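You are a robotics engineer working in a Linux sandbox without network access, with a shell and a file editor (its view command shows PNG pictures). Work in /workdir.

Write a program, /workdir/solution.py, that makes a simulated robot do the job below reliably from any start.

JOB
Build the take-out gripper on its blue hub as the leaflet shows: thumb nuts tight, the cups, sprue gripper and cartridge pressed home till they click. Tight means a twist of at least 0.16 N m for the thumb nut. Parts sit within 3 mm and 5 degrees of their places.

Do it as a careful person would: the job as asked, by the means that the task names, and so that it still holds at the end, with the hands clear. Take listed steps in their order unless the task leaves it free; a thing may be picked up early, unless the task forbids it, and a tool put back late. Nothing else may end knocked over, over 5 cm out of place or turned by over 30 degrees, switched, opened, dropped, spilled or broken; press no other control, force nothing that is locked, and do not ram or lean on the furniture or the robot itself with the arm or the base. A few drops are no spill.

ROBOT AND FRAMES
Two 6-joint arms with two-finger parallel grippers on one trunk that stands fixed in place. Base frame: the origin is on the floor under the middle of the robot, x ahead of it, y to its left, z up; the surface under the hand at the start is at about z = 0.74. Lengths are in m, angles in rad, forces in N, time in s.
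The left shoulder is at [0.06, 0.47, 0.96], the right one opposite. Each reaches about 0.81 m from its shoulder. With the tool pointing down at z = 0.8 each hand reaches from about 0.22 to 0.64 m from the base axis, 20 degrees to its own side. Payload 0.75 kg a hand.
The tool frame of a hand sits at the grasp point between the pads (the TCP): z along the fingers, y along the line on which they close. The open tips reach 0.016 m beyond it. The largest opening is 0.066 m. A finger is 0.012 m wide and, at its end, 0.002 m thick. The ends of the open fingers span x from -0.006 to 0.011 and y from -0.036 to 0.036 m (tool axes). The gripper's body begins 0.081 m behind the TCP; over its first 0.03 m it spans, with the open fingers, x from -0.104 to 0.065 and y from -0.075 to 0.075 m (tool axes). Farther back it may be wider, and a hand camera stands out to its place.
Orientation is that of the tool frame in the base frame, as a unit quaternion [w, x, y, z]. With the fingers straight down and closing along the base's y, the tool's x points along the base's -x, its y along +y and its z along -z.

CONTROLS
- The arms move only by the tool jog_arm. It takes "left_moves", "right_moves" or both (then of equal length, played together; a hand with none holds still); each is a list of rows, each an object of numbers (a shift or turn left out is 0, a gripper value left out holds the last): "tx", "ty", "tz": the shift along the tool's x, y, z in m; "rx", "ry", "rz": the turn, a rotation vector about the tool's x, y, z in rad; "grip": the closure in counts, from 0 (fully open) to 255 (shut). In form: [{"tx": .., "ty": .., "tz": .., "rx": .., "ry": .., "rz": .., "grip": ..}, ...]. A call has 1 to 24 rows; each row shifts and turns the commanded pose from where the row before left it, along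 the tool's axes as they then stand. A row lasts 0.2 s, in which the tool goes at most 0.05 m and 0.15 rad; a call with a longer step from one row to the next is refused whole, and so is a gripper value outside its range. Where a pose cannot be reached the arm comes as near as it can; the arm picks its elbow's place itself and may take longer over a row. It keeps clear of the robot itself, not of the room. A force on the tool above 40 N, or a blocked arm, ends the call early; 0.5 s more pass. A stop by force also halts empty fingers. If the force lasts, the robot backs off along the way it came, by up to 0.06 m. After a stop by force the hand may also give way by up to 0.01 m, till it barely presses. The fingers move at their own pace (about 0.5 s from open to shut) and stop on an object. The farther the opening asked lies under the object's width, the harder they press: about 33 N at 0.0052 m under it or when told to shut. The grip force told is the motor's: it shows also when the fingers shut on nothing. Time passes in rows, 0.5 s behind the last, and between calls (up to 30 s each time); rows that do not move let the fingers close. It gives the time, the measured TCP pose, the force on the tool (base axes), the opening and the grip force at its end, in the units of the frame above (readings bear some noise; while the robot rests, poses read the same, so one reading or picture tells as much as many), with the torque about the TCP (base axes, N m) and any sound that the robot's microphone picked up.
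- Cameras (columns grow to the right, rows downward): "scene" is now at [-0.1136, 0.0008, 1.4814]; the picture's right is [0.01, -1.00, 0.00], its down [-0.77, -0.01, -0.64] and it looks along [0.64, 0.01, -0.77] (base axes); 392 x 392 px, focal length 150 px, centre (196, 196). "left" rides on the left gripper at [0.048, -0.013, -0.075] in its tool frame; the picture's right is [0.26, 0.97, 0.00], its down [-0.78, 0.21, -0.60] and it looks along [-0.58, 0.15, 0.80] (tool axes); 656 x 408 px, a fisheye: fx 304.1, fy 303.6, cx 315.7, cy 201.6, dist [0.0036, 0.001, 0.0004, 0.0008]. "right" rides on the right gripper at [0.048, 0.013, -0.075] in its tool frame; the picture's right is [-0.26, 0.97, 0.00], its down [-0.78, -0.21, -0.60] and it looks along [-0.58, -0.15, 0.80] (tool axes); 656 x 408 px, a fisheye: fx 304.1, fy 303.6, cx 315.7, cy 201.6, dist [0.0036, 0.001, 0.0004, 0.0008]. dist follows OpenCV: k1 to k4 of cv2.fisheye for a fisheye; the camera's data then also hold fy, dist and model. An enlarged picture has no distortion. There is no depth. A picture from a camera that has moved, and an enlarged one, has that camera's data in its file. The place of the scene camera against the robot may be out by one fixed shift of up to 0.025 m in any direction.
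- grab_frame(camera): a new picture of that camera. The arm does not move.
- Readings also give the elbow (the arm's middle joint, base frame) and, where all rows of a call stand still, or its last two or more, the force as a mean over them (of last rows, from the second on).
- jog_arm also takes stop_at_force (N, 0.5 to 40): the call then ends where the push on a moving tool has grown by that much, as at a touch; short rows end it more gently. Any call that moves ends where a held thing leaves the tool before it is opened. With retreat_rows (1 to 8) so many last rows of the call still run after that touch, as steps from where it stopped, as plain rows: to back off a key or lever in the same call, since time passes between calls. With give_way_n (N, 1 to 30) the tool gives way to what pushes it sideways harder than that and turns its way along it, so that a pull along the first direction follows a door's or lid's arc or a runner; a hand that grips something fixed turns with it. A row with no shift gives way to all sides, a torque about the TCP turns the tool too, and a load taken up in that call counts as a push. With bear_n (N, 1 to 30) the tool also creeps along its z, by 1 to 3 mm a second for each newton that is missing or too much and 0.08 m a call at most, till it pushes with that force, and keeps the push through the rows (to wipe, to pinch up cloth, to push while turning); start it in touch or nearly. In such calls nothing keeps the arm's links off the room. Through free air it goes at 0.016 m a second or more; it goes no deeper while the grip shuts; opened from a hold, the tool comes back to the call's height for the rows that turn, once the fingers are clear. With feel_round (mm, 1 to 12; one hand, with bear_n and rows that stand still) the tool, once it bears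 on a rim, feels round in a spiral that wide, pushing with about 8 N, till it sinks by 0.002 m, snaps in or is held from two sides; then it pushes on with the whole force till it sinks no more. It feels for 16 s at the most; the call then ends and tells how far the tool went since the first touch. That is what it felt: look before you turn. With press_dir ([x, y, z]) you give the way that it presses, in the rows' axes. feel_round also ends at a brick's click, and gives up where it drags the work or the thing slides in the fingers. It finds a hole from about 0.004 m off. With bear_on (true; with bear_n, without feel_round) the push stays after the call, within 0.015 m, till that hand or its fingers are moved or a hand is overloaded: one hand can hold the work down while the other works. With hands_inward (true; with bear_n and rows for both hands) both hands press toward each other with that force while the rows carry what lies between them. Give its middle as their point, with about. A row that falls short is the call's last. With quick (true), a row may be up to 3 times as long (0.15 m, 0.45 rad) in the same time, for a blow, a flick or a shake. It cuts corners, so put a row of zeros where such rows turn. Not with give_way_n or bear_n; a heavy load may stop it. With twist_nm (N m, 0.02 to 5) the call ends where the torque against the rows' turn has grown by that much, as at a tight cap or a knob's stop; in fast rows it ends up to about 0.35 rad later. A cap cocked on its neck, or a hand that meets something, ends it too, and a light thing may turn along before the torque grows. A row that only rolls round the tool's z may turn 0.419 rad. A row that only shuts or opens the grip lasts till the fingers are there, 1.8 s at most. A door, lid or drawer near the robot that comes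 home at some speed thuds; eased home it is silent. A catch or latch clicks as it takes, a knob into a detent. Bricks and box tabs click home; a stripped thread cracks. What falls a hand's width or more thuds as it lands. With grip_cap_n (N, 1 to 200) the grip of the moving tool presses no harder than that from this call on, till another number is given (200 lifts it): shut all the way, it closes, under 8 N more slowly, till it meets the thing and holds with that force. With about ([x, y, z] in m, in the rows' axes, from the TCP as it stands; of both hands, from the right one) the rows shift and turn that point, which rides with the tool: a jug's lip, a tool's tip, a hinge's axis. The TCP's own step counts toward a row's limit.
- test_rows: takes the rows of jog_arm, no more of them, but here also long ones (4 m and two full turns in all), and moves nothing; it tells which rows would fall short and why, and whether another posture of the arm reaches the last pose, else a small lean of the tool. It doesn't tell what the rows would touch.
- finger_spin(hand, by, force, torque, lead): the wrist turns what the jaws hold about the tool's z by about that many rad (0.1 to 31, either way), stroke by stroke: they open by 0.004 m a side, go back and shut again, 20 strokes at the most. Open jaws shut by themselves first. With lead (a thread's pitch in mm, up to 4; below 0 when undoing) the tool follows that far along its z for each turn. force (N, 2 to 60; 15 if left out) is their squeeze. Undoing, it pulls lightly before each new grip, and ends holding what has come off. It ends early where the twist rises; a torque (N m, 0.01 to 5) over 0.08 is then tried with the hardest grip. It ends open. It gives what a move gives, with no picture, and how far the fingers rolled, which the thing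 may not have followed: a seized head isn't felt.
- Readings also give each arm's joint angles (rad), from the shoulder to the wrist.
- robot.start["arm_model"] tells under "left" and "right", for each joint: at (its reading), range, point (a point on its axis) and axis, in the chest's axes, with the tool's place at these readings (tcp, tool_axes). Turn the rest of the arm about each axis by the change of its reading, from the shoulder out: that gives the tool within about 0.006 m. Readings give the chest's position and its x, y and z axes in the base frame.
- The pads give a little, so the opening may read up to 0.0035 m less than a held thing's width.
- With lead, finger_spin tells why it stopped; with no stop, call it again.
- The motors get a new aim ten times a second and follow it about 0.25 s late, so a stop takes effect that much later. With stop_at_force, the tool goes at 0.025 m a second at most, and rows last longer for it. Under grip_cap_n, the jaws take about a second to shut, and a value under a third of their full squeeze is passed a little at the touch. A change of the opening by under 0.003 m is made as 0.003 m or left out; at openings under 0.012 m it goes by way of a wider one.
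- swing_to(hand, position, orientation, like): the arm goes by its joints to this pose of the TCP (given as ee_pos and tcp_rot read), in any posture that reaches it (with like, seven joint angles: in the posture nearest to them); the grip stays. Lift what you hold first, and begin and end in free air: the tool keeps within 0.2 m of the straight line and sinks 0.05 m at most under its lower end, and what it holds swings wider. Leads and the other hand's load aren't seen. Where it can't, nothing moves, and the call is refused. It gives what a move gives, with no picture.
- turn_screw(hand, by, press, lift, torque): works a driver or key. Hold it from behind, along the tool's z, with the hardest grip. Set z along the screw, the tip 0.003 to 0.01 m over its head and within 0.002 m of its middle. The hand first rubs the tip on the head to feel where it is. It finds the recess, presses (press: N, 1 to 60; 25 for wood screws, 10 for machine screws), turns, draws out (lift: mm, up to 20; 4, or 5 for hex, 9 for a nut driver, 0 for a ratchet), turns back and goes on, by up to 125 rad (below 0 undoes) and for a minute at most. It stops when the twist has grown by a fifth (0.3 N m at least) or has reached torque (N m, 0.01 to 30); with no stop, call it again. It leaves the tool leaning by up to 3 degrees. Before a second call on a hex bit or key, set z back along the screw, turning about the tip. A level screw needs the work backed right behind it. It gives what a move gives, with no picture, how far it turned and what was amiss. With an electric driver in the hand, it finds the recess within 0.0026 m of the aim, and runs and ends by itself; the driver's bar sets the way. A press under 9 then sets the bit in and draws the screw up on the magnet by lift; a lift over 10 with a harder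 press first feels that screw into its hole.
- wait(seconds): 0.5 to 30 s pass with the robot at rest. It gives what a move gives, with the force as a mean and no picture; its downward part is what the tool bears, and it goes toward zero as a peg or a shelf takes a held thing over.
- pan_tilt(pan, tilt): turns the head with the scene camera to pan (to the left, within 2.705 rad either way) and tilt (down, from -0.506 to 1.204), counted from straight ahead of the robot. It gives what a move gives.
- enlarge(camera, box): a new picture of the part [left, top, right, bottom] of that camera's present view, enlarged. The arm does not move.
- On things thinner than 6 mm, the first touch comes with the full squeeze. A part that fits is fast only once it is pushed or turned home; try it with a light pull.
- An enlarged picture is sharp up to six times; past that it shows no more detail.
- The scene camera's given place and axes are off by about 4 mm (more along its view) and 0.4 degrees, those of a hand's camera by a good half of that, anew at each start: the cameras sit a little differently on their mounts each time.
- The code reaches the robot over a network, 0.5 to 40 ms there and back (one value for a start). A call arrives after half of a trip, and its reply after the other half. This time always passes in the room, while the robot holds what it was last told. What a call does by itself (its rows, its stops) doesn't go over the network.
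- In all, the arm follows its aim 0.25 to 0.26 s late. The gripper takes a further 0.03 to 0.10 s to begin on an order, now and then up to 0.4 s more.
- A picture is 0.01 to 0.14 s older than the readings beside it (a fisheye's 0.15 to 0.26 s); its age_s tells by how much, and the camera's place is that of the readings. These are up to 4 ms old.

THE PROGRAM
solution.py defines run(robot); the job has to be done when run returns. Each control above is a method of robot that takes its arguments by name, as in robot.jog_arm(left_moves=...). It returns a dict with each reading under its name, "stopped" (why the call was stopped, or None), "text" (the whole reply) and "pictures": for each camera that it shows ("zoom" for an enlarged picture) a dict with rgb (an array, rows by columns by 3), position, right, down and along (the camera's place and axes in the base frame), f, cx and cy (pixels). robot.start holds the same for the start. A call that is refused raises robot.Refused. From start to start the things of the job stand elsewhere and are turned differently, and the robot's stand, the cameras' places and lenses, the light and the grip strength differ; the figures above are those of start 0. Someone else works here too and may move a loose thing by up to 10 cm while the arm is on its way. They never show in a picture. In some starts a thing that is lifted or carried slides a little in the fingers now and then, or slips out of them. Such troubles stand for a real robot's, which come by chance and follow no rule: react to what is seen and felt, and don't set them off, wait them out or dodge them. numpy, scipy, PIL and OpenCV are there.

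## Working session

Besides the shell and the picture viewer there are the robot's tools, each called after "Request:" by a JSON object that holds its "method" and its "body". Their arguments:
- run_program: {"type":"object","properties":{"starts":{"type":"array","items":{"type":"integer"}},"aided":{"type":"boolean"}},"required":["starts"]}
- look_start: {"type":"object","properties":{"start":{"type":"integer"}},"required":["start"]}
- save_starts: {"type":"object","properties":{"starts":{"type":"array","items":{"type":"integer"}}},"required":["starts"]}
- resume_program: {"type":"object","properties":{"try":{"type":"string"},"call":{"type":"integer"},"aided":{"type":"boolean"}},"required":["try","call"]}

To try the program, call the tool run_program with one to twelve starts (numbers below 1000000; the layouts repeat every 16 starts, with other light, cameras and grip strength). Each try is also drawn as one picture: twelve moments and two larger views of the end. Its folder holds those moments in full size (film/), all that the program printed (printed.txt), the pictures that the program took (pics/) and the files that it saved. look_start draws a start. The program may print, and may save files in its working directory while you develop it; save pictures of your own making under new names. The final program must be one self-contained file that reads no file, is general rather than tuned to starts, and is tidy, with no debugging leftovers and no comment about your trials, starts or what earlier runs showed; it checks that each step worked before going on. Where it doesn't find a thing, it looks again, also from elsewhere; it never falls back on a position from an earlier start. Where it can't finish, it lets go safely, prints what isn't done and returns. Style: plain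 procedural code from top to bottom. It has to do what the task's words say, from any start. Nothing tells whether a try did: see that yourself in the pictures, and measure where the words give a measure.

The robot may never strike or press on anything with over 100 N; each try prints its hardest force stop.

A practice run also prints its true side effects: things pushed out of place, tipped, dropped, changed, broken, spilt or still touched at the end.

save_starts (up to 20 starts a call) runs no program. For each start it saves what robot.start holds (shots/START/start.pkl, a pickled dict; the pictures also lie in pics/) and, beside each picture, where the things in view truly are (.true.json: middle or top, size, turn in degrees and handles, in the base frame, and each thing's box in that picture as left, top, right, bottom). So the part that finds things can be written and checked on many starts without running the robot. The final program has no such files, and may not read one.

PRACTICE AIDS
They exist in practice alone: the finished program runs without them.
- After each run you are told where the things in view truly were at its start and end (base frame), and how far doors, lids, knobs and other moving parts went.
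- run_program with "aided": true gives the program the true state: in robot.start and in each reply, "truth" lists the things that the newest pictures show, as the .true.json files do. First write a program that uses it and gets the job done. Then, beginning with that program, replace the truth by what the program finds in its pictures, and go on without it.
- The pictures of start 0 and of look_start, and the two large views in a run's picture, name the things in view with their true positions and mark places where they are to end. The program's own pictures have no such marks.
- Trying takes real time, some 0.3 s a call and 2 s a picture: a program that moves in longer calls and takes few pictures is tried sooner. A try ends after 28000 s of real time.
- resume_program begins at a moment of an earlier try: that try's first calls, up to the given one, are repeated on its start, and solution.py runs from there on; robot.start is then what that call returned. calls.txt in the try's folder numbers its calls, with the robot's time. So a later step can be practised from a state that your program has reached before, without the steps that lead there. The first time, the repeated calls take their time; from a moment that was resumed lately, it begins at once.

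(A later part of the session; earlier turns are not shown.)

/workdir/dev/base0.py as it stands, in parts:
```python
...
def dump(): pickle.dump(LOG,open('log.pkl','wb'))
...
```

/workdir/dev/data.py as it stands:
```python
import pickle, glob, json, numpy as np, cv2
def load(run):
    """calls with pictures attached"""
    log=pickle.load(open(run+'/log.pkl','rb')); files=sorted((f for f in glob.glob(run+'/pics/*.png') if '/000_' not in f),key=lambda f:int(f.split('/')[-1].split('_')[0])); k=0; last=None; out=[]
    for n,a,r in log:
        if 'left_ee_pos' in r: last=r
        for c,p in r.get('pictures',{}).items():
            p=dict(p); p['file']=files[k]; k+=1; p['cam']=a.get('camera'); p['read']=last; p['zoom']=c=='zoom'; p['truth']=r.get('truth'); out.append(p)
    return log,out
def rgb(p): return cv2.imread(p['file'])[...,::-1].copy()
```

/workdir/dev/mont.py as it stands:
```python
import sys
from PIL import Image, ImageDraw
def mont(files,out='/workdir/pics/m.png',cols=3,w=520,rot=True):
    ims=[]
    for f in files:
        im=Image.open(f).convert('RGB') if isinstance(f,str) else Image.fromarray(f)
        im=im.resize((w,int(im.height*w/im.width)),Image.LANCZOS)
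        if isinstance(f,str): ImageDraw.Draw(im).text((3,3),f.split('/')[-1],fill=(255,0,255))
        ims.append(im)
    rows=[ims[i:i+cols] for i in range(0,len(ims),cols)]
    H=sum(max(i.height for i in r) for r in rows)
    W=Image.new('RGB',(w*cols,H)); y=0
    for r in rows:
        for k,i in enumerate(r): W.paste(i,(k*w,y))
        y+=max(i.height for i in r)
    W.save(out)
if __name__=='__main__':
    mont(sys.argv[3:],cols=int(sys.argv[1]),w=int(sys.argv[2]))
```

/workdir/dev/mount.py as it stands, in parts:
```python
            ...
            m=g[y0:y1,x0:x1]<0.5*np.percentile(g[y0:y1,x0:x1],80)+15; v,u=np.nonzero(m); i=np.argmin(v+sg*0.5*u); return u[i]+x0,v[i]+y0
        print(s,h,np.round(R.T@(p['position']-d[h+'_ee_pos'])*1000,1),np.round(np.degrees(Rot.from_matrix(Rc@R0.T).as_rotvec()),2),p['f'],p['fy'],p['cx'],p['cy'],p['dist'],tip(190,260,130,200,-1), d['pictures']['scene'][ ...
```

```bash
cd /workdir; mkdir -p src; cat > src/10_geometry.py <<'EOF'
import cv2
import numpy as np
from scipy.spatial import ConvexHull
from scipy.spatial.transform import Rotation

MM = 0.001
DEG = np.pi / 180
UP = np.array([0.0, 0.0, 1.0])


# ---------------------------------------------------------------- poses (4 x 4 matrices)

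def pose(place=(0, 0, 0), axes=None):
    T = np.eye(4)
    T[:3, 3] = place
    if axes is not None:
        T[:3, :3] = axes
    return T


def inv(T):
    return pose(-T[:3, :3].T @ T[:3, 3], T[:3, :3].T)


def apply(T, points):
    return np.asarray(points, float) @ T[:3, :3].T + T[:3, 3]


def spin(vector):
    return Rotation.from_rotvec(vector).as_matrix()


def spin_vector(axes):
    return Rotation.from_matrix(axes).as_rotvec()


def step_pose(step):
    return pose(step[:3], spin(step[3:6]))


def pose_step(T):
    return np.r_[T[:3, 3], spin_vector(T[:3, :3])]


def upright(place, yaw=0.0):
    return pose(place, spin(UP * yaw))


def shifted(T, shift):
    return pose(T[:3, 3] + shift, T[:3, :3])


def yaw_of(T):
    return np.arctan2(T[1, 0], T[0, 0])


def lean_of(T):
    return np.arccos(np.clip(T[2, 2], -1, 1))


def wrap(angle, period=2 * np.pi):
    return (angle + period / 2) % period - period / 2


def norm(vector):
    return float(np.linalg.norm(vector))

EOF
cat > src/30_vision.py <<'EOF'

# ---------------------------------------------------------------- fitting shapes to pictures

def make_view(picture, camera):
    """A pinhole picture with its camera's pose and its colours as log(r/g), log(b/g), log(light)."""
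    rgb = np.asarray(picture["rgb"], np.float32)
    logs = np.log(cv2.GaussianBlur(rgb, (0, 0), 0.7) + 8)
    light = logs @ np.float32([0.35, 0.45, 0.2])
    colours = np.dstack([logs[..., 0] - logs[..., 1], logs[..., 2] - logs[..., 1], light - np.percentile(light, 85)])
    return {"rgb": rgb, "colours": colours.astype(np.float32), "T": camera, "f": picture["f"],
            "centre": np.array([picture["cx"], picture["cy"]])}


def project(view, points):
    local = apply(inv(view["T"]), points)
    return view["centre"] + view["f"] * local[..., :2] / np.maximum(local[..., 2:], 1e-4)


def rays(view, pixels):
    flat = (np.asarray(pixels, float) - view["centre"]) / view["f"]
    ways = np.concatenate([flat, np.ones_like(flat[..., :1])], -1) @ view["T"][:3, :3].T
    return ways / np.linalg.norm(ways, axis=-1, keepdims=True)


def cast(eye, ways, things):
    """Distance to, and stuff of, the first solid on each ray; things is a list of (shape, pose)."""
    far = np.full(len(ways), np.inf)
    stuff = np.zeros(len(ways), int)
    for shape, T in things:
        start, local = apply(inv(T), eye), ways @ T[:3, :3]
        for solid in shape:
            to_middle = solid["middle"] - start
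            near = np.nonzero(to_middle @ to_middle - np.maximum(local @ to_middle, 0) ** 2 < solid["radius"] ** 2)[0]
            if len(near) == 0:
                continue
            slope = local[near] @ solid["planes"][:, :3].T
            cross = -(solid["planes"][:, :3] @ start + solid["planes"][:, 3]) / np.where(slope == 0, 1e-12, slope)
            enter = np.where(slope < 0, cross, 0).max(1)
            leave = np.where(slope >= 0, cross, np.inf).min(1)
            hit = (enter < leave) & (enter < far[near])
            far[near[hit]] = enter[hit]
            stuff[near[hit]] = solid["stuff"]
    return far, stuff


def outline(shape, eye, spacing):
    """Points and directions along the edges and silhouettes of a shape, in its own frame."""
    points, tangents = [], []
    for solid in shape:
        if not solid["sharp"]:
            continue
        lines = list(solid["lines"])
        if solid["cone"]:
            x, y, r0, z0, r1, z1 = solid["cone"]
            for r, z in ((r0, z0), (r1, z1)):
                a = np.linspace(0, 2 * np.pi, max(8, int(2 * np.pi * r / spacing)), endpoint=False)
                points.append(np.c_[x + r * np.cos(a), y + r * np.sin(a), np.full(len(a), z)])
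                tangents.append(np.c_[-np.sin(a), np.cos(a), np.zeros(len(a))])
            ratio = (r0 + (r1 - r0) * (eye[2] - z0) / (z1 - z0)) / max(np.hypot(eye[0] - x, eye[1] - y), 1e-6)
            if abs(ratio) < 1:
                for a in np.arctan2(eye[1] - y, eye[0] - x) + np.array([-1, 1]) * np.arccos(ratio):
                    lines.append([np.array([x + r * np.cos(a), y + r * np.sin(a), z]) for r, z in ((r0, z0), (r1, z1))])
        for a, b in lines:
            count = int(norm(b - a) / spacing + 0.5)
            if count:
                points.append(a + np.outer((np.arange(count) + 0.5) / count, b - a))
                tangents.append(np.tile((b - a) / norm(b - a), (count, 1)))
    return np.concatenate(points), np.concatenate(tangents)


def visible_edges(view, things, others, gap):
    """Edge points of the things that should show in the view, with the stuff on their two sides."""
    eye = view["T"][:3, 3]
    points, tangents = [], []
    for shape, T in things:
        local_eye = apply(inv(T), eye)
        p, t = outline(shape, local_eye, gap * norm(local_eye) / view["f"])
        points.append(apply(T, p))
        tangents.append(t @ T[:3, :3].T)
    points, tangents = np.concatenate(points), np.concatenate(tangents)
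    pixels = project(view, points)
    along = project(view, points + 0.1 * MM * tangents) - pixels
    distance = np.linalg.norm(points - eye, axis=1)
    length = np.linalg.norm(along, axis=1)
    keep = np.all((pixels > 4) & (pixels < np.array(view["rgb"].shape[1::-1]) - 5), axis=1)
    keep &= ((points - eye) @ view["T"][:3, 2] > 0.01) & (length > 0.02 * MM * view["f"] / distance)
    points, pixels, distance = points[keep], pixels[keep], distance[keep]
    normals = along[keep][:, ::-1] * [1, -1] / length[keep, None]
    aside = normals * np.maximum(1.0, 0.3 * MM * view["f"] / distance)[:, None]
    far, stuff = cast(eye, rays(view, np.r_[pixels - aside, pixels, pixels + aside]), things + others)
    far, stuff = far.reshape(3, -1), stuff.reshape(3, -1)
    slack = 0.6 * MM + 1.5 * distance / view["f"]
    keep = (far[1] > distance - slack) & (np.maximum(far[0], far[2]) > distance - slack)
    keep &= CONTRAST[stuff[0], stuff[2]] > 1.0
    return {"points": points[keep], "pixels": pixels[keep], "normals": normals[keep],
            "first": stuff[0, keep], "second": stuff[2, keep]}


def sample(image, pixels):
    shape = pixels.shape[:-1]
    grid = np.ascontiguousarray(pixels.reshape(shape[0], -1, 2), np.float32)
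    return cv2.remap(image, grid, None, cv2.INTER_LINEAR, borderMode=cv2.BORDER_REPLICATE).reshape(shape + (3,))


def blend(colours, edges):
    """How far each colour has gone from the stuff on an edge's first side (0) to that on its second (1)."""
    first = COLOURS[edges["first"]]
    change = COLOURS[edges["second"]] - first
    weights = change / COLOUR_SPREAD ** 2
    weights /= np.sum(weights * change, 1, keepdims=True)
    return np.clip(np.einsum("nkc,nc->nk", colours, weights) - np.sum(first * weights, 1, keepdims=True), 0, 1)


def best_shift(view, edges, reach):
    """The shift of the picture, within reach pixels, that puts the most edge points on fitting edges."""
    stride = max(2.0, reach / 18)
    pick = slice(None, None, len(edges["pixels"]) // 250 + 1)
    edges = {key: value[pick] for key, value in edges.items()}
    steps = np.arange(-int(reach / stride), int(reach / stride) + 1) * stride
    shifts = np.stack(np.meshgrid(steps, steps), -1).reshape(-1, 2)
    soft = cv2.GaussianBlur(view["colours"], (0, 0), stride / 3)
    at = edges["pixels"][:, None] + shifts
    aside = edges["normals"][:, None] * stride
    score = (blend(sample(soft, at + aside), edges) - blend(sample(soft, at - aside), edges)).mean(0)
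    return shifts[np.argmax(score * (1 - 0.15 * np.sum(shifts ** 2, 1) / reach ** 2))]


def find_edges(view, edges, reach):
    """For each edge point: how far along its normal the picture's edge lies, and how clear that is."""
    steps = np.arange(-reach - 4, reach + 5.0)
    at = edges["pixels"][:, None] + steps[:, None] * edges["normals"][:, None]
    level = blend(sample(view["colours"], at), edges)
    rise = (level[:, 6:-2] + level[:, 5:-3] - level[:, 3:-5] - level[:, 2:-6]) / 2
    best = np.argmax(np.minimum(rise, 0.6 + 0.2 * rise) * np.exp(-0.5 * (steps[4:-4] / (reach + 1)) ** 2), 1)
    rows = np.arange(len(best))
    strip = sample(view["rgb"], at)[rows[:, None], best[:, None] + np.arange(1, 8)]
    across = strip[:, 5:].mean(1) - strip[:, :2].mean(1)
    slope = np.maximum(np.einsum("nkc,nc->nk", np.diff(strip, axis=1), across), 0) ** 2 + 1e-9
    return steps[4:-4][best] + slope @ np.arange(-2.5, 3) / slope.sum(1), rise[rows, best]


def edge_jacobian(view, edges, T):
    """How a small step of the pose T, in its own frame, moves the edge points along their normals."""
    local = apply(inv(view["T"]), edges["points"])
    n = edges["normals"]
    gradient = np.c_[n, -np.sum(n * local[:, :2], 1) / local[:, 2]] * view["f"] / local[:, 2:]
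    gradient = gradient @ view["T"][:3, :3].T @ T[:3, :3]
    return np.c_[gradient, np.cross(apply(inv(T), edges["points"]), gradient)]


def fit(view, pieces, guess, spread, others=(), reach=0.0):
    """The pose of a rigid group of pieces (shape, pose in the group) that fits the picture's edges.

    spread is the uncertainty of the guess along and about its own axes, reach the distance searched round it.
    Returns the pose, the share of the edge points that were found, and the covariance of the pose."""
    T, others = guess.copy(), list(others)
    prior = np.diag(1 / np.asarray(spread, float) ** 2)
    information, share = prior, 0.0
    scale = view["f"] / norm(T[:3, 3] - view["T"][:3, 3])
    wide = int(np.clip(2.0 * MM * scale, 4, 16))
    for number, window in enumerate(([0] if reach else []) + [wide, wide, wide // 2 + 1, 3, 2]):
        edges = visible_edges(view, [(shape, T @ place) for shape, place in pieces], others, np.clip(MM * scale, 2.5, 6))
        if len(edges["pixels"]) < 12:
            return guess, 0.0, np.linalg.inv(prior)
        if window == 0:
            offsets = edges["normals"] @ best_shift(view, edges, max(reach * scale, 4))
            clear, noise = np.ones(len(offsets)), [100.0]
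        else:
            offsets, clear = find_edges(view, edges, window)
            noise = np.geomspace(max(window / 2, 0.7), max(window / 8, 0.7), 6)
        J = edge_jacobian(view, edges, T)
        drift = pose_step(inv(guess) @ T)
        step = np.zeros(6)
        for width in noise:
            weights = np.clip(3 * clear - 0.3, 0, 1) / (1 + ((offsets - J @ step) / width) ** 2) ** 2
            weights *= min(1, 60 / len(weights)) / (0.5 if window else 3.0) ** 2
            information = J.T @ (weights[:, None] * J) + prior
            step = np.linalg.solve(information, J.T @ (weights * offsets) - prior @ drift)
        T = T @ step_pose(step)
        share = float(np.mean((clear > 0.15) & (np.abs(offsets - J @ step) < max(1.2, 0.25 * MM * scale))))
    return T, share, np.linalg.inv(information)

EOF
cat > src/20_shapes.py <<'EOF'

# ---------------------------------------------------------------- shapes: lists of convex solids, given in mm

GROUND, BLUE, NAVY, STEEL, SLATE, BLACK, ALU, BRASS, RED, MAROON, GREEN, YELLOW, WOOD, FINGER, VAGUE = range(15)
COLOURS = np.array([
    [0.08, -0.15, -0.1], [-0.45, 0.55, -0.7], [-0.45, 0.6, -1.7], [0.0, 0.0, 0.0], [0.0, 0.1, -0.9],
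    [0.0, 0.02, -1.3], [0.0, 0.02, 0.0], [0.3, -1.1, -0.5], [0.9, -0.35, -0.5], [0.9, -0.35, -1.6],
    [-0.85, -0.45, -0.8], [0.2, -1.4, -0.2], [0.26, -0.42, -0.1], [0.03, 0.0, -1.3], [0.0, 0.0, 0.0]])
COLOUR_SPREAD = np.array([0.2, 0.25, 0.6])
CONTRAST = np.linalg.norm((COLOURS[:, None] - COLOURS) / COLOUR_SPREAD, axis=2)
CONTRAST[VAGUE] = CONTRAST[:, VAGUE] = 0


def solid(stuff, corners, sharp=True, cone=None):
    """The convex hull of the corners. Solids that are not sharp only hide what lies behind them."""
    corners = np.asarray(corners, float) * MM
    hull = ConvexHull(corners)
    lines = []
    if cone is None:
        for face, neighbours in enumerate(hull.neighbors):
            for k, other in enumerate(neighbours):
                if other > face and hull.equations[face, :3] @ hull.equations[other, :3] < 0.99:
                    lines.append(corners[np.delete(hull.simplices[face], k)])
    middle = (corners.min(0) + corners.max(0)) / 2
    return {"stuff": stuff, "sharp": sharp, "cone": cone, "lines": lines, "corners": corners, "middle": middle,
            "planes": np.unique(np.round(hull.equations, 7), axis=0),
            "radius": np.linalg.norm(corners - middle, axis=1).max()}


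def box(stuff, xs, ys, zs, sharp=True):
    return [solid(stuff, [(x, y, z) for x in xs for y in ys for z in zs], sharp)]


def lathe(stuff, profile, x=0.0, y=0.0, sharp=True):
    """A turned body from its (radius, height) profile."""
    angles = np.arange(24) * np.pi / 12
    solids = []
    for (r0, z0), (r1, z1) in zip(profile, profile[1:]):
        if z1 > z0:
            corners = [(x + r * np.cos(a), y + r * np.sin(a), z) for r, z in ((r0, z0), (r1, z1)) for a in angles]
            solids.append(solid(stuff, corners, sharp, tuple(MM * np.array([x, y, r0, z0, r1, z1]))))
    return solids

EOF
cat > dev/models.py <<'EOF'
HUBP=dict(xn=-62,xf=112,w=30,h=22,rx=6.1,ry=10.1,xh=91.5,rh=6,s=42,sh=32,sr=3,px=60,pz=-57,pt=10,r0=10.5,r1=13.5,rz=3)
def hub_shape(g):
    s=box(BLUE,(g['xn'],g['xf']),(-g['w'],g['w']),(-g['h'],0))+box(NAVY,(-g['rx'],g['rx']),(-g['ry'],g['ry']),(-1,0.02))+lathe(NAVY,[(g['rh'],-1),(g['rh'],0.02)],g['xh'])
    for x in(-g['s'],g['s']):
        s+=lathe(STEEL,[(g['sr'],0),(g['sr'],g['sh']-1),(g['sr']-0.8,g['sh'])],x)
        for k in(-1,1): s+=box(BLUE,(x+k*g['r0'],x+k*g['r1']),(-g['w'],g['w']),(0,g['rz']))
    s+=box(SLATE,(-g['px'],g['px']),(-g['px'],g['px']),(g['pz']-g['pt'],g['pz']))
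    s+=lathe(VAGUE,[(20,g['pz']),(20,-34),(31,-34),(31,-g['h'])],sharp=False)
    s+=box(VAGUE,(84,99),(-52,-30),(-18,-3),False)
    return s
FINP=dict(xa=7.9,xb=-1.6,zt=16,t0=1.4,xk=18,xl=-14,yk=6.3,tk=22,zk=-37)
def finger_shape(g,side):
    tip=[(x,side*y,g['zt']) for x in(g['xa'],g['xb']) for y in(0,g['t0'])]+[(x,side*y,g['zk']) for x in(g['xk'],g['xl']) for y in(g['yk'],g['tk'])]
    base=[(x,side*y,z) for x,z in((18,-36),(25,-42),(28,-51),(24,-62),(24,-70),(-20,-70),(-20,-60),(-14,-36)) for y in(6,30 if z<-40 else 25)]
    return [solid(FINGER,tip),solid(VAGUE,base,False)]
EOF
cat > dev/env.py <<'EOF'
import sys,glob,time,pickle,json; sys.path.insert(0,'/workdir/dev')
for f in ('10_geometry','20_shapes','30_vision'): exec(open(f'/workdir/src/{f}.py').read())
exec(open('/workdir/dev/models.py').read())
from data import load, rgb
from mont import mont
np.set_printoptions(precision=3,suppress=True,linewidth=170)
def q2R(q): return Rotation.from_quat([q[1],q[2],q[3],q[0]]).as_matrix()
def camT(p):
    return pose(p['position'],Rotation.from_matrix(np.array([p['right'],p['down'],p['along']]).T).as_matrix())
def mk(p,T=None): return make_view(dict(p,rgb=rgb(p)),camT(p) if T is None else T)
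def mount(h):
    s=1 if h=='right' else -1
    return pose([0.0477,s*0.0125,-0.0753],Rotation.from_matrix(np.array([[-s*0.2567,0.9665,0],[-0.7753,-s*0.2057,-0.5972],[-0.5771,-s*0.1535,0.8021]]).T).as_matrix())
def draw(view,things,others=(),s=1,txt=''):
    im=(255*(view['rgb']/255)**0.7).astype(np.uint8); im=cv2.resize(im,None,fx=s,fy=s,interpolation=cv2.INTER_CUBIC)
    e=visible_edges(view,list(things),list(others),4)
    if len(e['pixels']):
        o,c=find_edges(view,e,3)
        for p,a,b in zip(e['pixels'],o,c):
            cv2.circle(im,tuple(int(v) for v in np.round(((p+.5)*s-.5)*8)),8,(0,255,0) if abs(a)<1.2 and b>0.15 else (255,0,255),-1,cv2.LINE_AA,3)
    cv2.putText(im,txt,(4,18),0,0.6,(255,255,0),2)
    return im
EOF
cat > dev/t1.py <<'EOF'
exec(open('/workdir/dev/env.py').read())
HUB=hub_shape(HUBP); F={s:finger_shape(FINP,s) for s in(-1,1)}
out={}; ims=[]
for s in range(4):
    log,P=load(f'runs/005_start{s}')
    for i,p in enumerate(P):
        v=mk(p); t=time.process_time(); oth=[]
        if p['cam']!='scene':
            tool=v['T']@inv(mount(p['cam'])); oth=[(F[k],tool@pose([0,k*0.033,0])) for k in(-1,1)]
        T=upright([0.513,-0.063,0.807])
        T,q,C=fit(v,[(HUB,np.eye(4))],T,[0.01]*3+[0.04]*3,oth,0.03)
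        T,q,C=fit(v,[(HUB,np.eye(4))],T,[0.01]*3+[0.04]*3,oth)
        out[s,i]=(T,q)
        print(s,i,p['cam'],'%.2f'%q,np.round(T[:3,3]*1000,1),np.round(spin_vector(T[:3,:3])/DEG,2),np.round(np.sqrt(np.diag(C))*[1000,1000,1000,57,57,57],2),'%.2fs'%(time.process_time()-t)) if s==1 or q<0.5 else 0
        if i in(1,5,12,33,40): ims.append(draw(v,[(HUB,T)]+oth,s=656/v['rgb'].shape[1],txt='%.2f'%q))
pickle.dump(out,open('dev/hubfit.pkl','wb'))
mont(ims[:10],cols=4,w=480)
EOF
python3 dev/t1.py
```

```text
1 0 scene 0.94 [526.  -54.4 807.6] [ 1.05 -0.12 -0.09] [2.4  0.34 2.75 0.34 0.52 0.24] 0.07s
1 1 scene 0.95 [522.5 -54.3 810.2] [ 0.41 -0.13 -0.25] [1.41 0.17 1.53 0.18 0.23 0.12] 0.09s
1 2 scene 0.92 [527.8 -54.5 804.4] [ 0.68 -0.71 -0.31] [1.54 0.17 1.81 0.23 0.26 0.12] 0.09s
1 3 right 0.76 [526.7 -78.3 797.8] [ 0.89  1.27 -3.33] [0.18 0.12 0.12 0.11 0.06 0.07] 0.18s
1 4 right 0.73 [525.9 -72.6 800.3] [ 1.32  1.29 -3.15] [0.16 0.16 0.13 0.13 0.06 0.09] 0.17s
1 5 right 0.78 [518.8 -80.1 799.3] [ 0.56  0.91 -3.02] [0.13 0.05 0.1  0.04 0.09 0.05] 0.19s
1 6 right 0.80 [513.7 -71.1 802.5] [ 0.8   1.51 -2.39] [0.13 0.03 0.16 0.06 0.08 0.03] 0.17s
1 7 right 0.79 [515.8 -79.3 798.4] [ 0.15  1.3  -2.66] [0.16 0.04 0.16 0.05 0.1  0.05] 0.19s
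1 8 right 0.67 [526.6 -67.5 805.2] [ 1.46  1.16 -2.94] [0.16 0.31 0.17 0.12 0.06 0.12] 0.18s
1 9 right 0.75 [518.8 -72.  800.2] [ 0.72  0.7  -2.62] [0.13 0.12 0.18 0.09 0.11 0.08] 0.21s
1 10 right 0.80 [518.8 -72.9 799.5] [ 0.67  0.37 -2.38] [0.17 0.15 0.24 0.09 0.11 0.09] 0.21s
1 11 right 0.83 [515.8 -80.1 797.8] [-0.13  1.27 -2.55] [0.24 0.07 0.18 0.06 0.07 0.05] 0.21s
1 12 right 0.73 [525.7 -70.1 799.1] [ 1.76  1.58 -2.82] [0.19 0.17 0.15 0.13 0.06 0.09] 0.19s
1 13 right 0.75 [525.8 -70.6 799.3] [ 1.05  1.6  -2.63] [0.17 0.14 0.13 0.09 0.06 0.09] 0.16s
1 14 right 0.68 [522.1 -67.4 800.4] [ 0.66  1.27 -2.43] [0.13 0.2  0.2  0.14 0.1  0.1 ] 0.15s
1 15 right 0.88 [519.6 -68.4 802.2] [ 1.64  1.05 -2.54] [0.11 0.13 0.17 0.13 0.08 0.07] 0.16s
1 16 right 0.72 [520.3 -61.5 809.9] [ 1.5   1.49 -2.05] [0.07 0.22 0.18 0.18 0.1  0.14] 0.19s
1 17 right 0.83 [517.7 -72.  801.4] [ 0.98  1.29 -2.51] [0.15 0.13 0.21 0.11 0.08 0.07] 0.19s
1 18 right 0.63 [527.1 -66.8 809. ] [ 1.54  1.35 -2.56] [0.15 0.41 0.17 0.11 0.07 0.16] 0.18s
1 19 right 0.85 [516.4 -64.9 805.8] [ 1.6   1.36 -1.89] [0.06 0.11 0.17 0.13 0.1  0.08] 0.17s
1 20 right 0.78 [521.9 -75.4 798.5] [ 1.01  1.28 -3.04] [0.2  0.13 0.16 0.1  0.07 0.07] 0.19s
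1 21 right 0.80 [515.  -77.5 798. ] [-0.05  0.56 -2.63] [0.18 0.06 0.22 0.06 0.13 0.05] 0.22s
1 22 right 0.75 [521.8 -63.8 804.9] [ 2.11  1.28 -2.61] [0.12 0.19 0.2  0.18 0.11 0.12] 0.17s
1 23 right 0.64 [524.  -59.4 812.6] [ 1.98  1.91 -2.04] [0.1  0.16 0.12 0.18 0.11 0.14] 0.19s
1 24 right 0.74 [512.9 -72.5 800.6] [ 0.58  1.26 -2.18] [0.09 0.06 0.13 0.06 0.08 0.05] 0.19s
1 25 right 0.69 [526.4 -66.2 804.7] [ 1.8   1.19 -3.14] [0.15 0.23 0.16 0.15 0.07 0.13] 0.17s
1 26 right 0.61 [515.9 -78.1 799. ] [ 0.84  1.45 -2.81] [0.13 0.07 0.11 0.07 0.09 0.07] 0.18s
1 27 right 0.72 [516.1 -77.8 797.5] [ 0.2   1.47 -2.73] [0.14 0.05 0.14 0.05 0.13 0.04] 0.19s
1 28 right 0.71 [513.2 -78.  798. ] [ 0.03  1.47 -2.25] [0.16 0.08 0.19 0.09 0.09 0.07] 0.18s
1 29 left 0.71 [513.3 -57.5 799.7] [ 1.44  2.21 -1.2 ] [0.24 0.07 0.23 0.09 0.08 0.05] 0.20s
1 30 left 0.73 [512.6 -61.  805. ] [ 0.38  1.55 -1.71] [0.07 0.17 0.17 0.21 0.1  0.1 ] 0.18s
1 31 left 0.64 [524.7 -50.4 797. ] [2.45 0.69 0.51] [0.37 0.27 0.18 0.09 0.06 0.13] 0.19s
1 32 left 0.84 [512.3 -60.2 801.3] [ 0.45  2.   -1.41] [0.1  0.17 0.18 0.16 0.08 0.08] 0.16s
1 33 left 0.75 [509.6 -63.2 803.9] [ 0.08  2.01 -1.21] [0.13 0.36 0.23 0.16 0.09 0.12] 0.16s
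1 34 left 0.76 [508.  -63.3 797.4] [ 0.61  1.9  -1.19] [0.23 0.34 0.23 0.12 0.08 0.12] 0.18s
1 35 left 0.42 [520.7 -51.  799.5] [ 2.44 -0.3   0.63] [0.24 0.23 0.31 0.13 0.11 0.12] 0.19s
1 36 left 0.74 [514.5 -57.9 795.1] [ 0.95  1.41 -0.36] [0.17 0.22 0.19 0.13 0.07 0.08] 0.19s
1 37 left 0.62 [523.1 -49.3 795.9] [2.52 0.82 0.4 ] [0.41 0.26 0.24 0.09 0.07 0.11] 0.20s
1 38 left 0.67 [516.8 -61.  795.1] [ 0.68  1.91 -0.99] [0.13 0.25 0.16 0.15 0.09 0.14] 0.18s
1 39 left 0.65 [512.8 -61.2 802.3] [ 0.22  2.26 -1.26] [0.07 0.18 0.13 0.12 0.06 0.08] 0.18s
1 40 left 0.74 [514.9 -58.8 799.8] [ 0.89  1.54 -0.75] [0.1  0.18 0.14 0.16 0.06 0.08] 0.18s
1 41 left 0.61 [520.4 -53.4 798.4] [2.05 1.34 0.01] [0.29 0.16 0.2  0.12 0.08 0.09] 0.21s
1 42 left 0.67 [515.4 -58.6 798. ] [ 1.18  1.89 -0.86] [0.27 0.18 0.22 0.14 0.07 0.09] 0.21s
1 43 left 0.71 [511.7 -60.  801.5] [ 0.75  1.61 -0.99] [0.08 0.18 0.15 0.18 0.07 0.09] 0.20s
1 44 left 0.72 [511.3 -64.2 801.9] [-0.23  1.52 -1.34] [0.13 0.24 0.19 0.15 0.08 0.09] 0.20s
1 45 left 0.79 [513.4 -59.6 802.6] [ 0.17  1.61 -1.43] [0.1  0.13 0.17 0.16 0.08 0.05] 0.21s
1 46 left 0.73 [517.2 -55.8 796.2] [ 1.08  1.1  -0.26] [0.13 0.15 0.17 0.13 0.07 0.06] 0.20s
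2 41 left 0.25 [516.7 -75.1 814.9] [-3.42 -1.53 -1.13] [0.28 0.14 0.21 0.13 0.09 0.11] 0.18s
3 4 right 0.48 [505.4 -74.9 802.9] [ 0.17  2.01 -1.7 ] [0.33 0.13 0.2  0.14 0.19 0.07] 0.18s
```

View /workdir/pics/m.png

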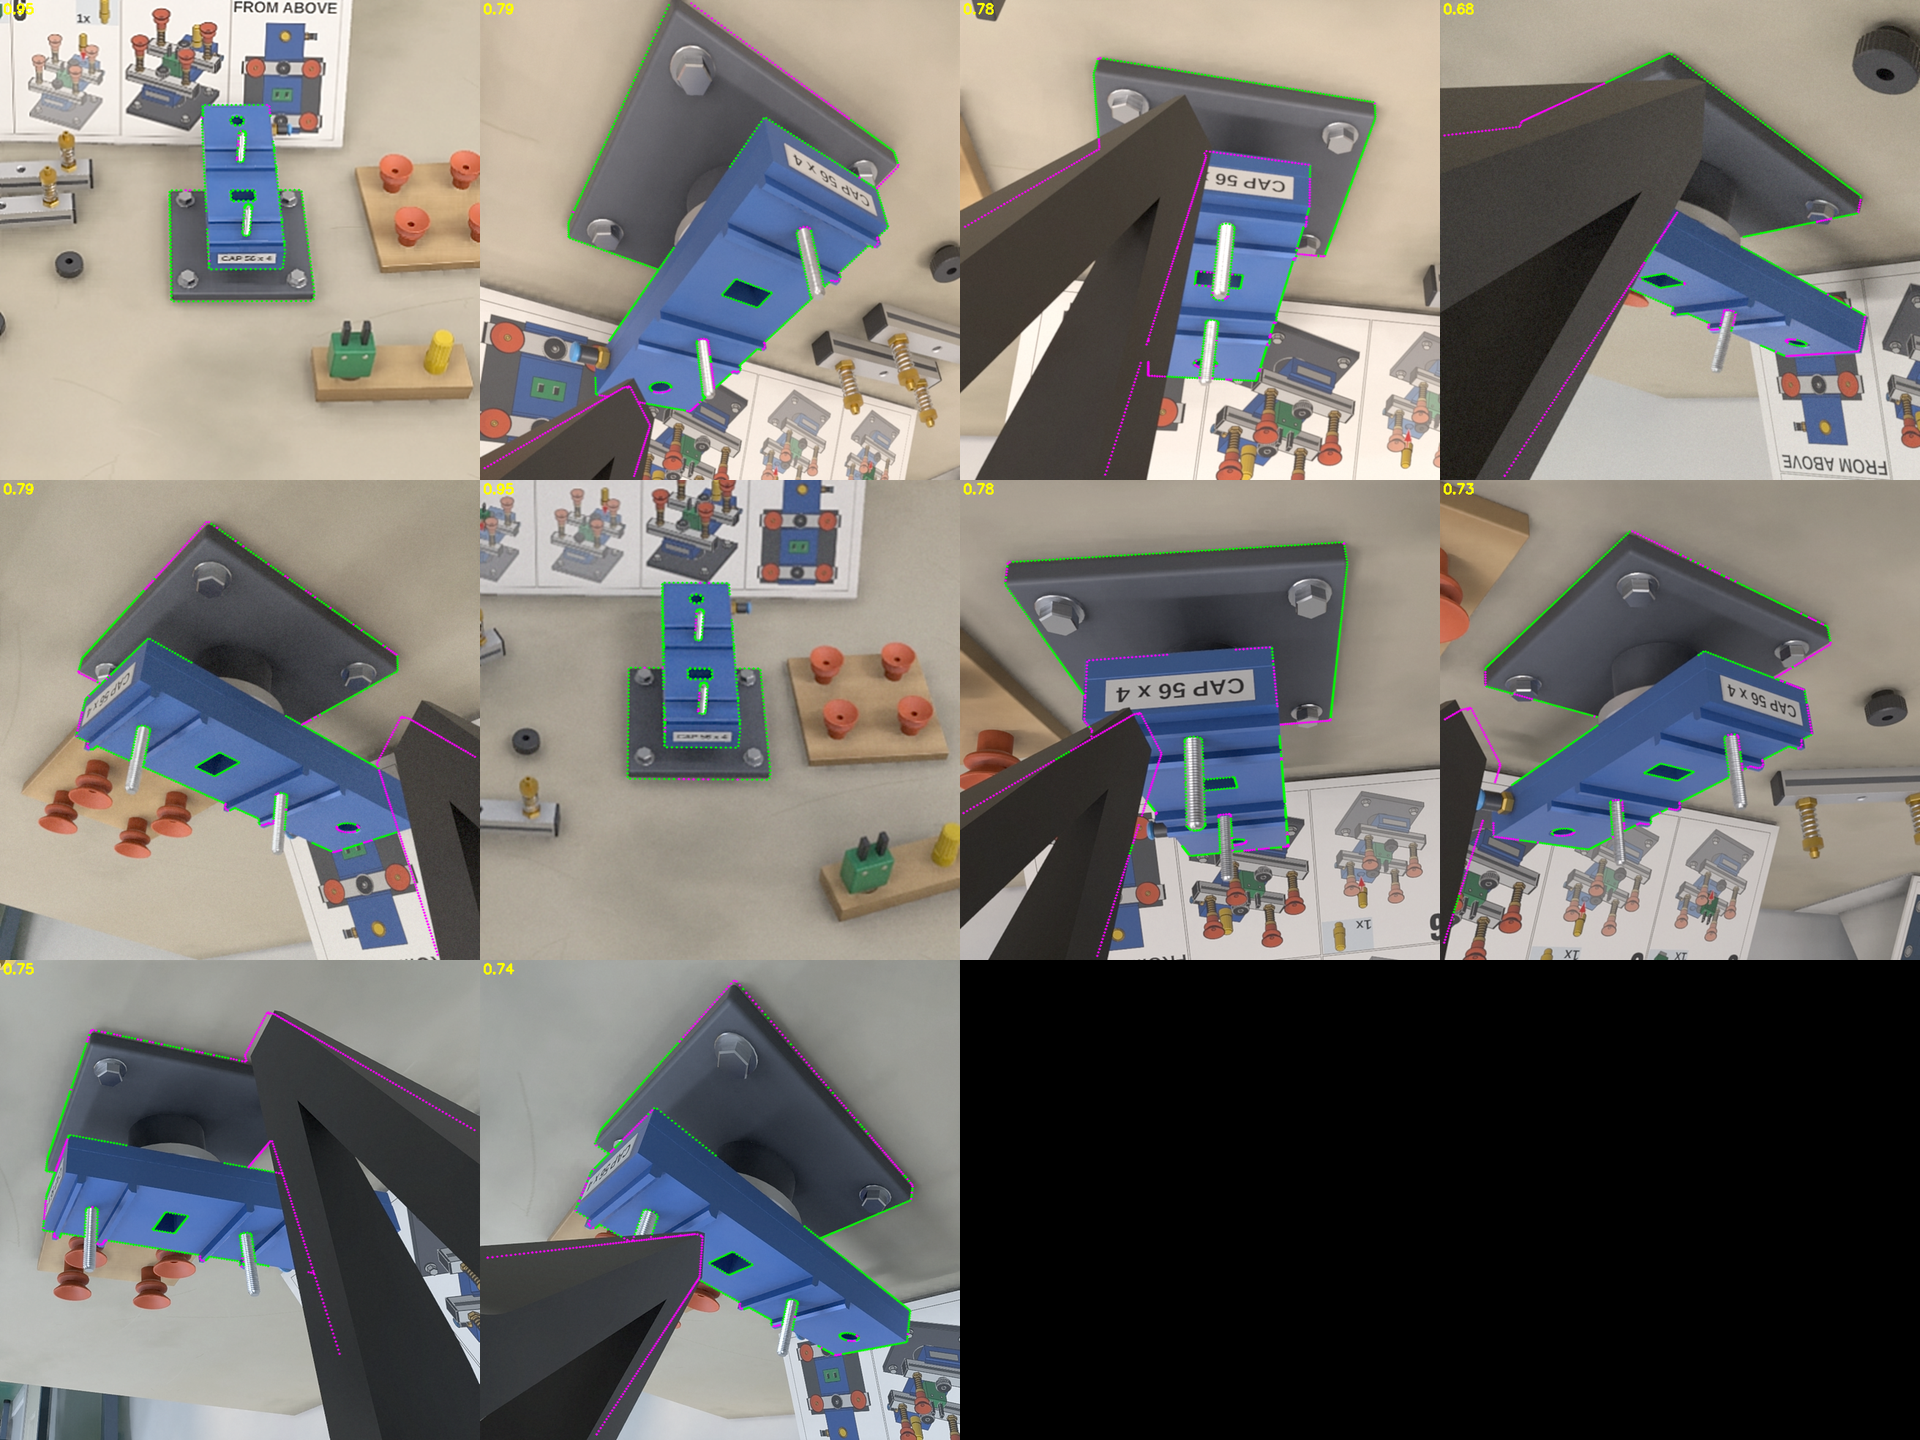

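```bash
cd /workdir; cat >> dev/env.py <<'EOF'
from scipy.spatial import cKDTree
def shape_ba(items,maker,g,free,iters=4,win=(6,4,3,3,2,2,2,2),gsig=2.0):
    """items: dict(view,T,spread,others,guess,group); maker(g,item)->pieces"""
    g=dict(g)
    for it in range(iters):
        n=len(free); H=np.eye(n)/gsig**2; b=np.zeros(n); rs=[]; cache={}
        def pieces(gg,item,key):
            k=(key,item.get('kind'))
            if k not in cache: cache[k]=maker(gg,item)
            return cache[k]
        groups={}
        for item in items:
            v=item['view']; T=item['T']; pc=pieces(g,item,None); eye=v['T'][:3,3]; gap=4
            e=visible_edges(v,[(s,T@P) for s,P in pc],item.get('others',[]),gap)
            if len(e['pixels'])<12: continue
            o,c=find_edges(v,e,win[it]); J=edge_jacobian(v,e,T); G=np.zeros((len(o),n))
            for k,name in enumerate(free):
                g2=dict(g); g2[name]+=0.003; pts=[]
                for s,P in pieces(g2,item,name):
                    le=apply(inv(T@P),eye); pts.append(apply(T@P,outline(s,le,gap*norm(le)/v['f'])[0]))
                pts=np.concatenate(pts); d,i=cKDTree(pts).query(e['points']); ok=d<0.02*MM
                G[:,k]=ok*np.sum((project(v,pts[i])-e['pixels'])*e['normals'],1)/0.003
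            w=np.clip(3*c-0.3,0,1)/(1+(o/max(win[it]/2,1))**2)**2; rs.append(np.abs(o[c>0.15]))
            groups.setdefault(item.get('group',id(item)),[]).append((item,J,G,o,w))
        back=[]
        for grp in groups.values():
            item=grp[0][0]; pr=np.diag(1/np.asarray(item['spread'])**2)*item.get('pw',10); J,G,o,w=(np.concatenate([x[k] for x in grp]) for k in(1,2,3,4))
            A=J.T@(w[:,None]*J)+pr; B=J.T@(w[:,None]*G); a=J.T@(w*o)-pr@pose_step(inv(item['guess'])@item['T'])
            H+=G.T@(w[:,None]*G)-B.T@np.linalg.solve(A,B); b+=G.T@(w*o)-B.T@np.linalg.solve(A,a); back.append((grp,A,B,a))
        d=np.linalg.solve(H,b)*1.3
        for grp,A,B,a in back:
            st=step_pose(np.linalg.solve(A,a-B@d))
            for x in grp: x[0]['T']=x[0]['T']@st
        for k,name in enumerate(free): g[name]+=d[k]
        print(it,'med %.3f'%np.median(np.concatenate(rs)),{k:round(float(g[k]),2) for k in free},flush=True)
    return g
EOF
cat > dev/t2.py <<'EOF'
exec(open('/workdir/dev/env.py').read())
items=[]
for run in ['runs/006_start0']+[f'runs/005_start{s}' for s in range(4)]:
    log,P=load(run); cnt={}
    for i,p in enumerate(P):
        if p['cam']=='scene' or not p['zoom'] or (run[5:8]=='006' and i>=24): continue
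        h=p['cam']; w=p['read'][h+'_gripper_width']; cnt[h]=cnt.get(h,0)+1
        if cnt[h]>9 or w<0.005: continue
        items.append(dict(view=mk(p,mount(h)),T=np.eye(4),guess=np.eye(4),spread=[0.002]*3+[0.004]*3,group=(run[-1],h),kind=w,pw=100))
mk_=lambda g,it:[(finger_shape(g,k),pose([0,k*it['kind']/2,0])) for k in(-1,1)]
g=dict(FINP); g.update(xl=-20)
for grp in {it['group'] for it in items}:
    its=[it for it in items if it['group']==grp]
    sh=[]
    for it in its:
        T,q,C=fit(it['view'],mk_(g,it),np.eye(4),it['spread'],reach=0.005); sh.append((np.linalg.slogdet(C)[1],q,T))
    sh.sort(key=lambda x:x[0])
    for it in its: it['T']=sh[0][2]
g=shape_ba(items,mk_,g,['xa','xb','zt','t0','xk','xl','yk','tk'],iters=10,win=(20,20,14,10,8,6,4,3,2,2))
for grp in sorted({it['group'] for it in items}):
    it=[it for it in items if it['group']==grp][0]; print(grp,pose_step(it['T'])*[1000,1000,1000,57,57,57])
mont([draw(it['view'],[(s,it['T']@P) for s,P in mk_(g,it)]) for it in items[:8]+items[8::12]][:12],cols=4,w=400)
EOF
python3 dev/t2.py
```

```text
0 med 2.642 {'xa': 9.19, 'xb': -0.99, 'zt': 15.88, 't0': 1.59, 'xk': 20.13, 'xl': -20.28, 'yk': 5.1, 'tk': 24.68}
1 med 0.699 {'xa': 8.54, 'xb': -1.67, 'zt': 16.69, 't0': 1.49, 'xk': 19.1, 'xl': -20.86, 'yk': 5.41, 'tk': 25.23}
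2 med 0.330 {'xa': 8.03, 'xb': -2.07, 'zt': 16.57, 't0': 1.68, 'xk': 18.7, 'xl': -21.37, 'yk': 5.36, 'tk': 25.29}
3 med 0.246 {'xa': 8.14, 'xb': -1.98, 'zt': 16.59, 't0': 1.62, 'xk': 18.77, 'xl': -21.14, 'yk': 5.31, 'tk': 25.26}
4 med 0.213 {'xa': 8.16, 'xb': -1.96, 'zt': 16.45, 't0': 1.61, 'xk': 18.76, 'xl': -21.04, 'yk': 5.28, 'tk': 25.24}
5 med 0.208 {'xa': 8.16, 'xb': -1.95, 'zt': 16.39, 't0': 1.62, 'xk': 18.77, 'xl': -20.93, 'yk': 5.24, 'tk': 25.16}
6 med 0.197 {'xa': 8.05, 'xb': -2.05, 'zt': 16.22, 't0': 1.64, 'xk': 18.64, 'xl': -20.95, 'yk': 5.21, 'tk': 25.07}
7 med 0.196 {'xa': 8.15, 'xb': -1.94, 'zt': 16.12, 't0': 1.66, 'xk': 18.74, 'xl': -20.76, 'yk': 5.18, 'tk': 24.98}
8 med 0.196 {'xa': 8.12, 'xb': -1.95, 'zt': 16.1, 't0': 1.68, 'xk': 18.73, 'xl': -20.76, 'yk': 5.16, 'tk': 24.93}
9 med 0.199 {'xa': 8.13, 'xb': -1.95, 'zt': 16.08, 't0': 1.69, 'xk': 18.74, 'xl': -20.74, 'yk': 5.16, 'tk': 24.92}
('0', 'left') [ 4.355  0.538 -2.848  0.166  0.199 -0.1  ]
('0', 'right') [ 0.158  0.115  2.875 -0.025 -0.078 -0.175]
('1', 'left') [ 0.818  0.701 -0.826  0.018 -0.029 -0.084]
('1', 'right') [ 0.537 -2.587  2.278  0.139 -0.062 -0.01 ]
('2', 'left') [-1.326  1.298  0.304 -0.102 -0.063  0.143]
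('2', 'right') [ 0.804 -0.345 -1.111  0.054 -0.028 -0.045]
('3', 'left') [-2.67  -1.086  1.246 -0.039  0.     0.112]
('3', 'right') [-2.685 -1.328 -1.149  0.016  0.065  0.05 ]
```

View /workdir/pics/m.png

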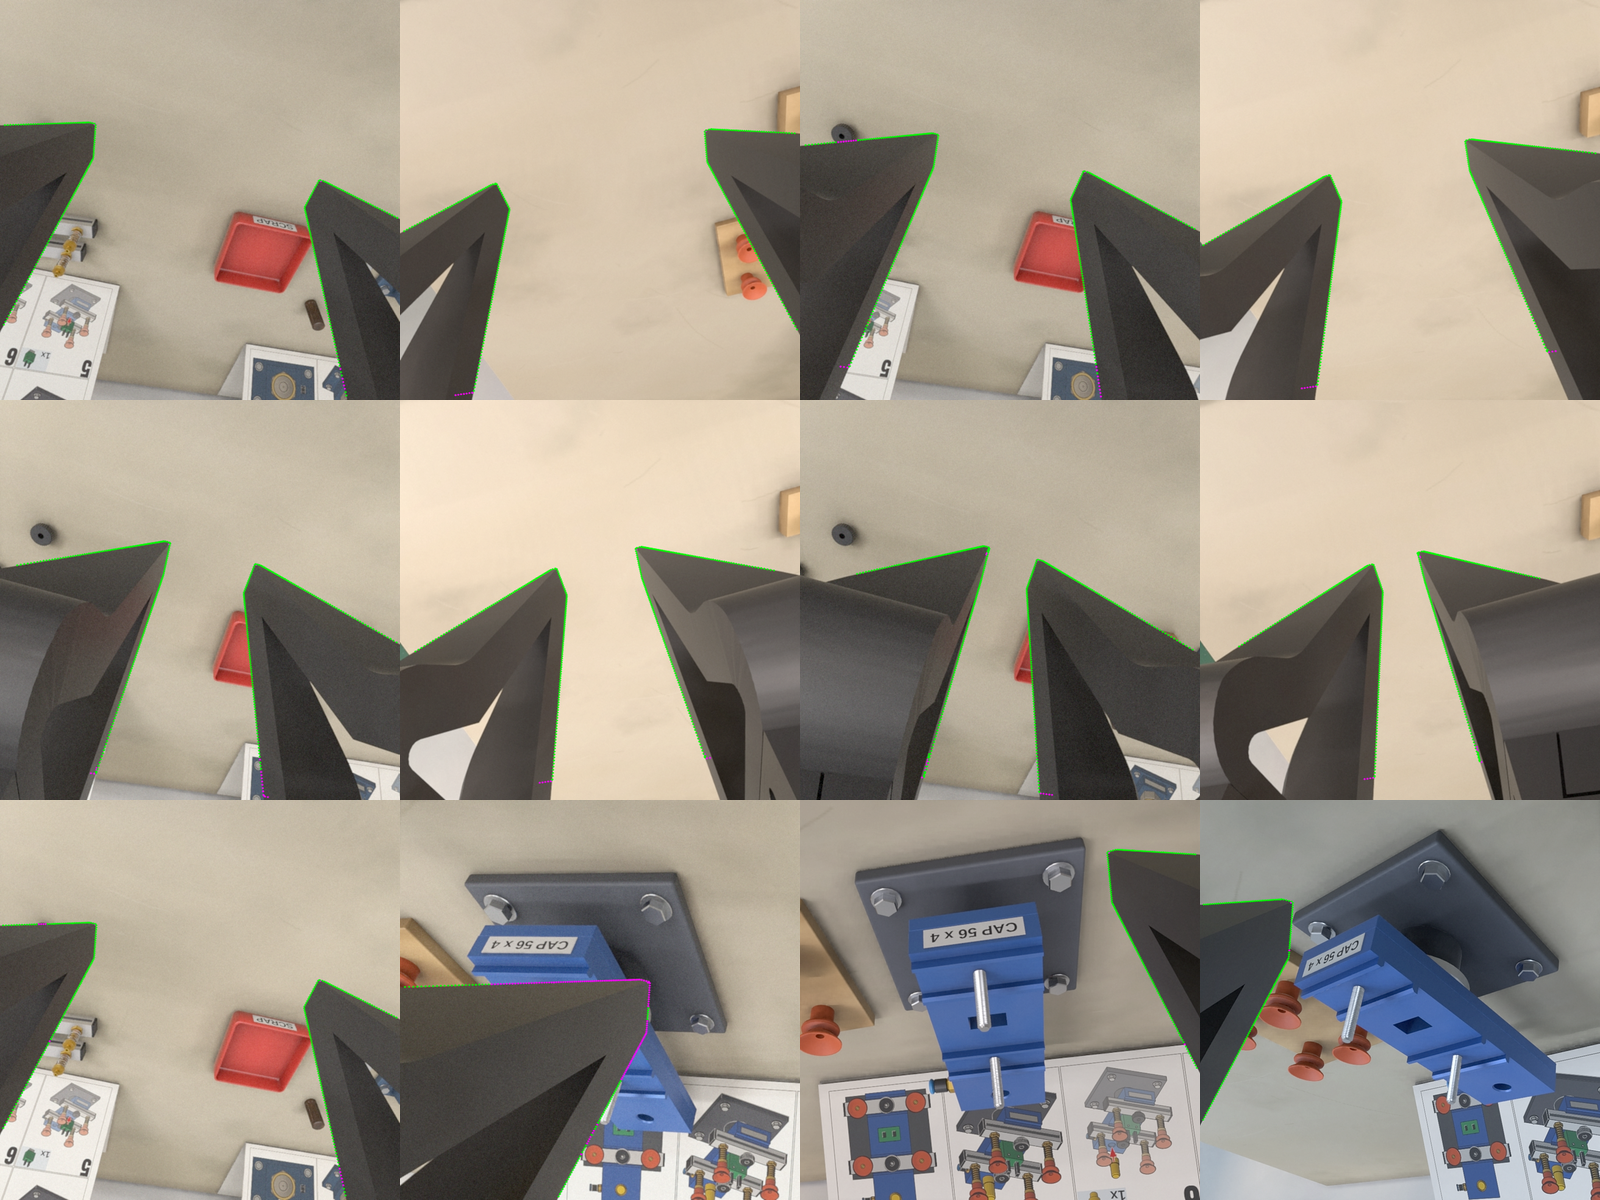

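```bash
cd /workdir; sed -i 's/^FINP=.*/FINP=dict(xa=8.1,xb=-1.95,zt=16.1,t0=1.7,xk=18.74,xl=-20.74,yk=5.16,tk=24.9,zk=-37)/; s/(-20,-70),(-20,-60),(-14,-36)/(-27,-70),(-28,-55),(-21,-36)/' dev/models.py
python3 - <<'EOF'
s=open('/workdir/dev/models.py').read()
s=s.replace("    s+=box(SLATE,(-g['px'],g['px']),(-g['px'],g['px']),(g['pz']-g['pt'],g['pz']))\n","    s+=[solid(SLATE,[(i*(g['px']-a),j*(g['px']-b),z) for i in(-1,1) for j in(-1,1) for a,b,z in((g['pc'],g['pc'],g['pz']),(0,g['pc'],g['pz']-g['pc']),(g['pc'],0,g['pz']-g['pc']),(0,g['pc'],g['pz']-g['pt']),(g['pc'],0,g['pz']-g['pt']))])]\n")
s=s.replace("rz=3)","rz=3,pc=1.0)")
open('/workdir/dev/models.py','w').write(s)
EOF
cat > dev/t3.py <<'EOF'
exec(open('/workdir/dev/env.py').read())
F={s:finger_shape(FINP,s) for s in(-1,1)}
MO={(0,'left'):[4.355,0.538,-2.848],(0,'right'):[0.158,0.115,2.875],(1,'left'):[0.818,0.701,-0.826],(1,'right'):[0.537,-2.587,2.278],(2,'left'):[-1.326,1.298,0.304],(2,'right'):[0.804,-0.345,-1.111],(3,'left'):[-2.67,-1.086,1.246],(3,'right'):[-2.685,-1.328,-1.149]}
fits=pickle.load(open('dev/hubfit.pkl','rb')); items=[]
for s in range(4):
    log,P=load(f'runs/005_start{s}')
    for i,p in enumerate(P):
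        if p['cam']=='scene' or fits[s,i][1]<0.5 or i%3: continue
        v=mk(p); tool=v['T']@inv(mount(p['cam']))@pose(np.array(MO[s,p['cam']])*MM)
        items.append(dict(view=v,T=fits[s,i][0],guess=fits[s,i][0],spread=[0.1]*6,others=[(F[k],tool@pose([0,k*0.033,0])) for k in(-1,1)]))
g=shape_ba(items,lambda g,it:[(hub_shape(g),np.eye(4))],HUBP,[k for k in HUBP if k not in('s','pc')],iters=6)
mont([draw(it['view'],[(hub_shape(g),it['T'])],it['others']) for it in items[::9]][:6],cols=3,w=620)
EOF
python3 dev/t3.py
```

```text
0 med 0.447 {'xn': -61.96, 'xf': 112.04, 'w': 30.03, 'h': 21.71, 'rx': 6.19, 'ry': 10.21, 'xh': 90.88, 'rh': 5.94, 'sh': 31.67, 'sr': 2.88, 'px': 59.7, 'pz': -55.97, 'pt': 9.03, 'r0': 10.5, 'r1': 14.42, 'rz': 3.74}
1 med 0.255 {'xn': -61.98, 'xf': 111.97, 'w': 30.02, 'h': 21.7, 'rx': 6.17, 'ry': 10.18, 'xh': 90.85, 'rh': 5.9, 'sh': 31.7, 'sr': 2.91, 'px': 59.76, 'pz': -56.19, 'pt': 9.08, 'r0': 10.67, 'r1': 14.41, 'rz': 4.01}
2 med 0.220 {'xn': -61.97, 'xf': 111.96, 'w': 30.02, 'h': 21.72, 'rx': 6.18, 'ry': 10.19, 'xh': 90.79, 'rh': 5.87, 'sh': 31.69, 'sr': 2.92, 'px': 59.74, 'pz': -56.15, 'pt': 9.07, 'r0': 10.75, 'r1': 14.39, 'rz': 4.15}
3 med 0.212 {'xn': -61.97, 'xf': 111.96, 'w': 30.02, 'h': 21.71, 'rx': 6.17, 'ry': 10.19, 'xh': 90.77, 'rh': 5.86, 'sh': 31.69, 'sr': 2.92, 'px': 59.74, 'pz': -56.15, 'pt': 9.07, 'r0': 10.83, 'r1': 14.38, 'rz': 4.23}
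4 med 0.208 {'xn': -61.99, 'xf': 111.96, 'w': 30.02, 'h': 21.7, 'rx': 6.17, 'ry': 10.19, 'xh': 90.76, 'rh': 5.85, 'sh': 31.69, 'sr': 2.93, 'px': 59.74, 'pz': -56.16, 'pt': 9.05, 'r0': 10.87, 'r1': 14.37, 'rz': 4.3}
5 med 0.200 {'xn': -61.99, 'xf': 111.96, 'w': 30.02, 'h': 21.7, 'rx': 6.18, 'ry': 10.19, 'xh': 90.75, 'rh': 5.83, 'sh': 31.68, 'sr': 2.93, 'px': 59.74, 'pz': -56.15, 'pt': 9.05, 'r0': 10.9, 'r1': 14.36, 'rz': 4.33}
```

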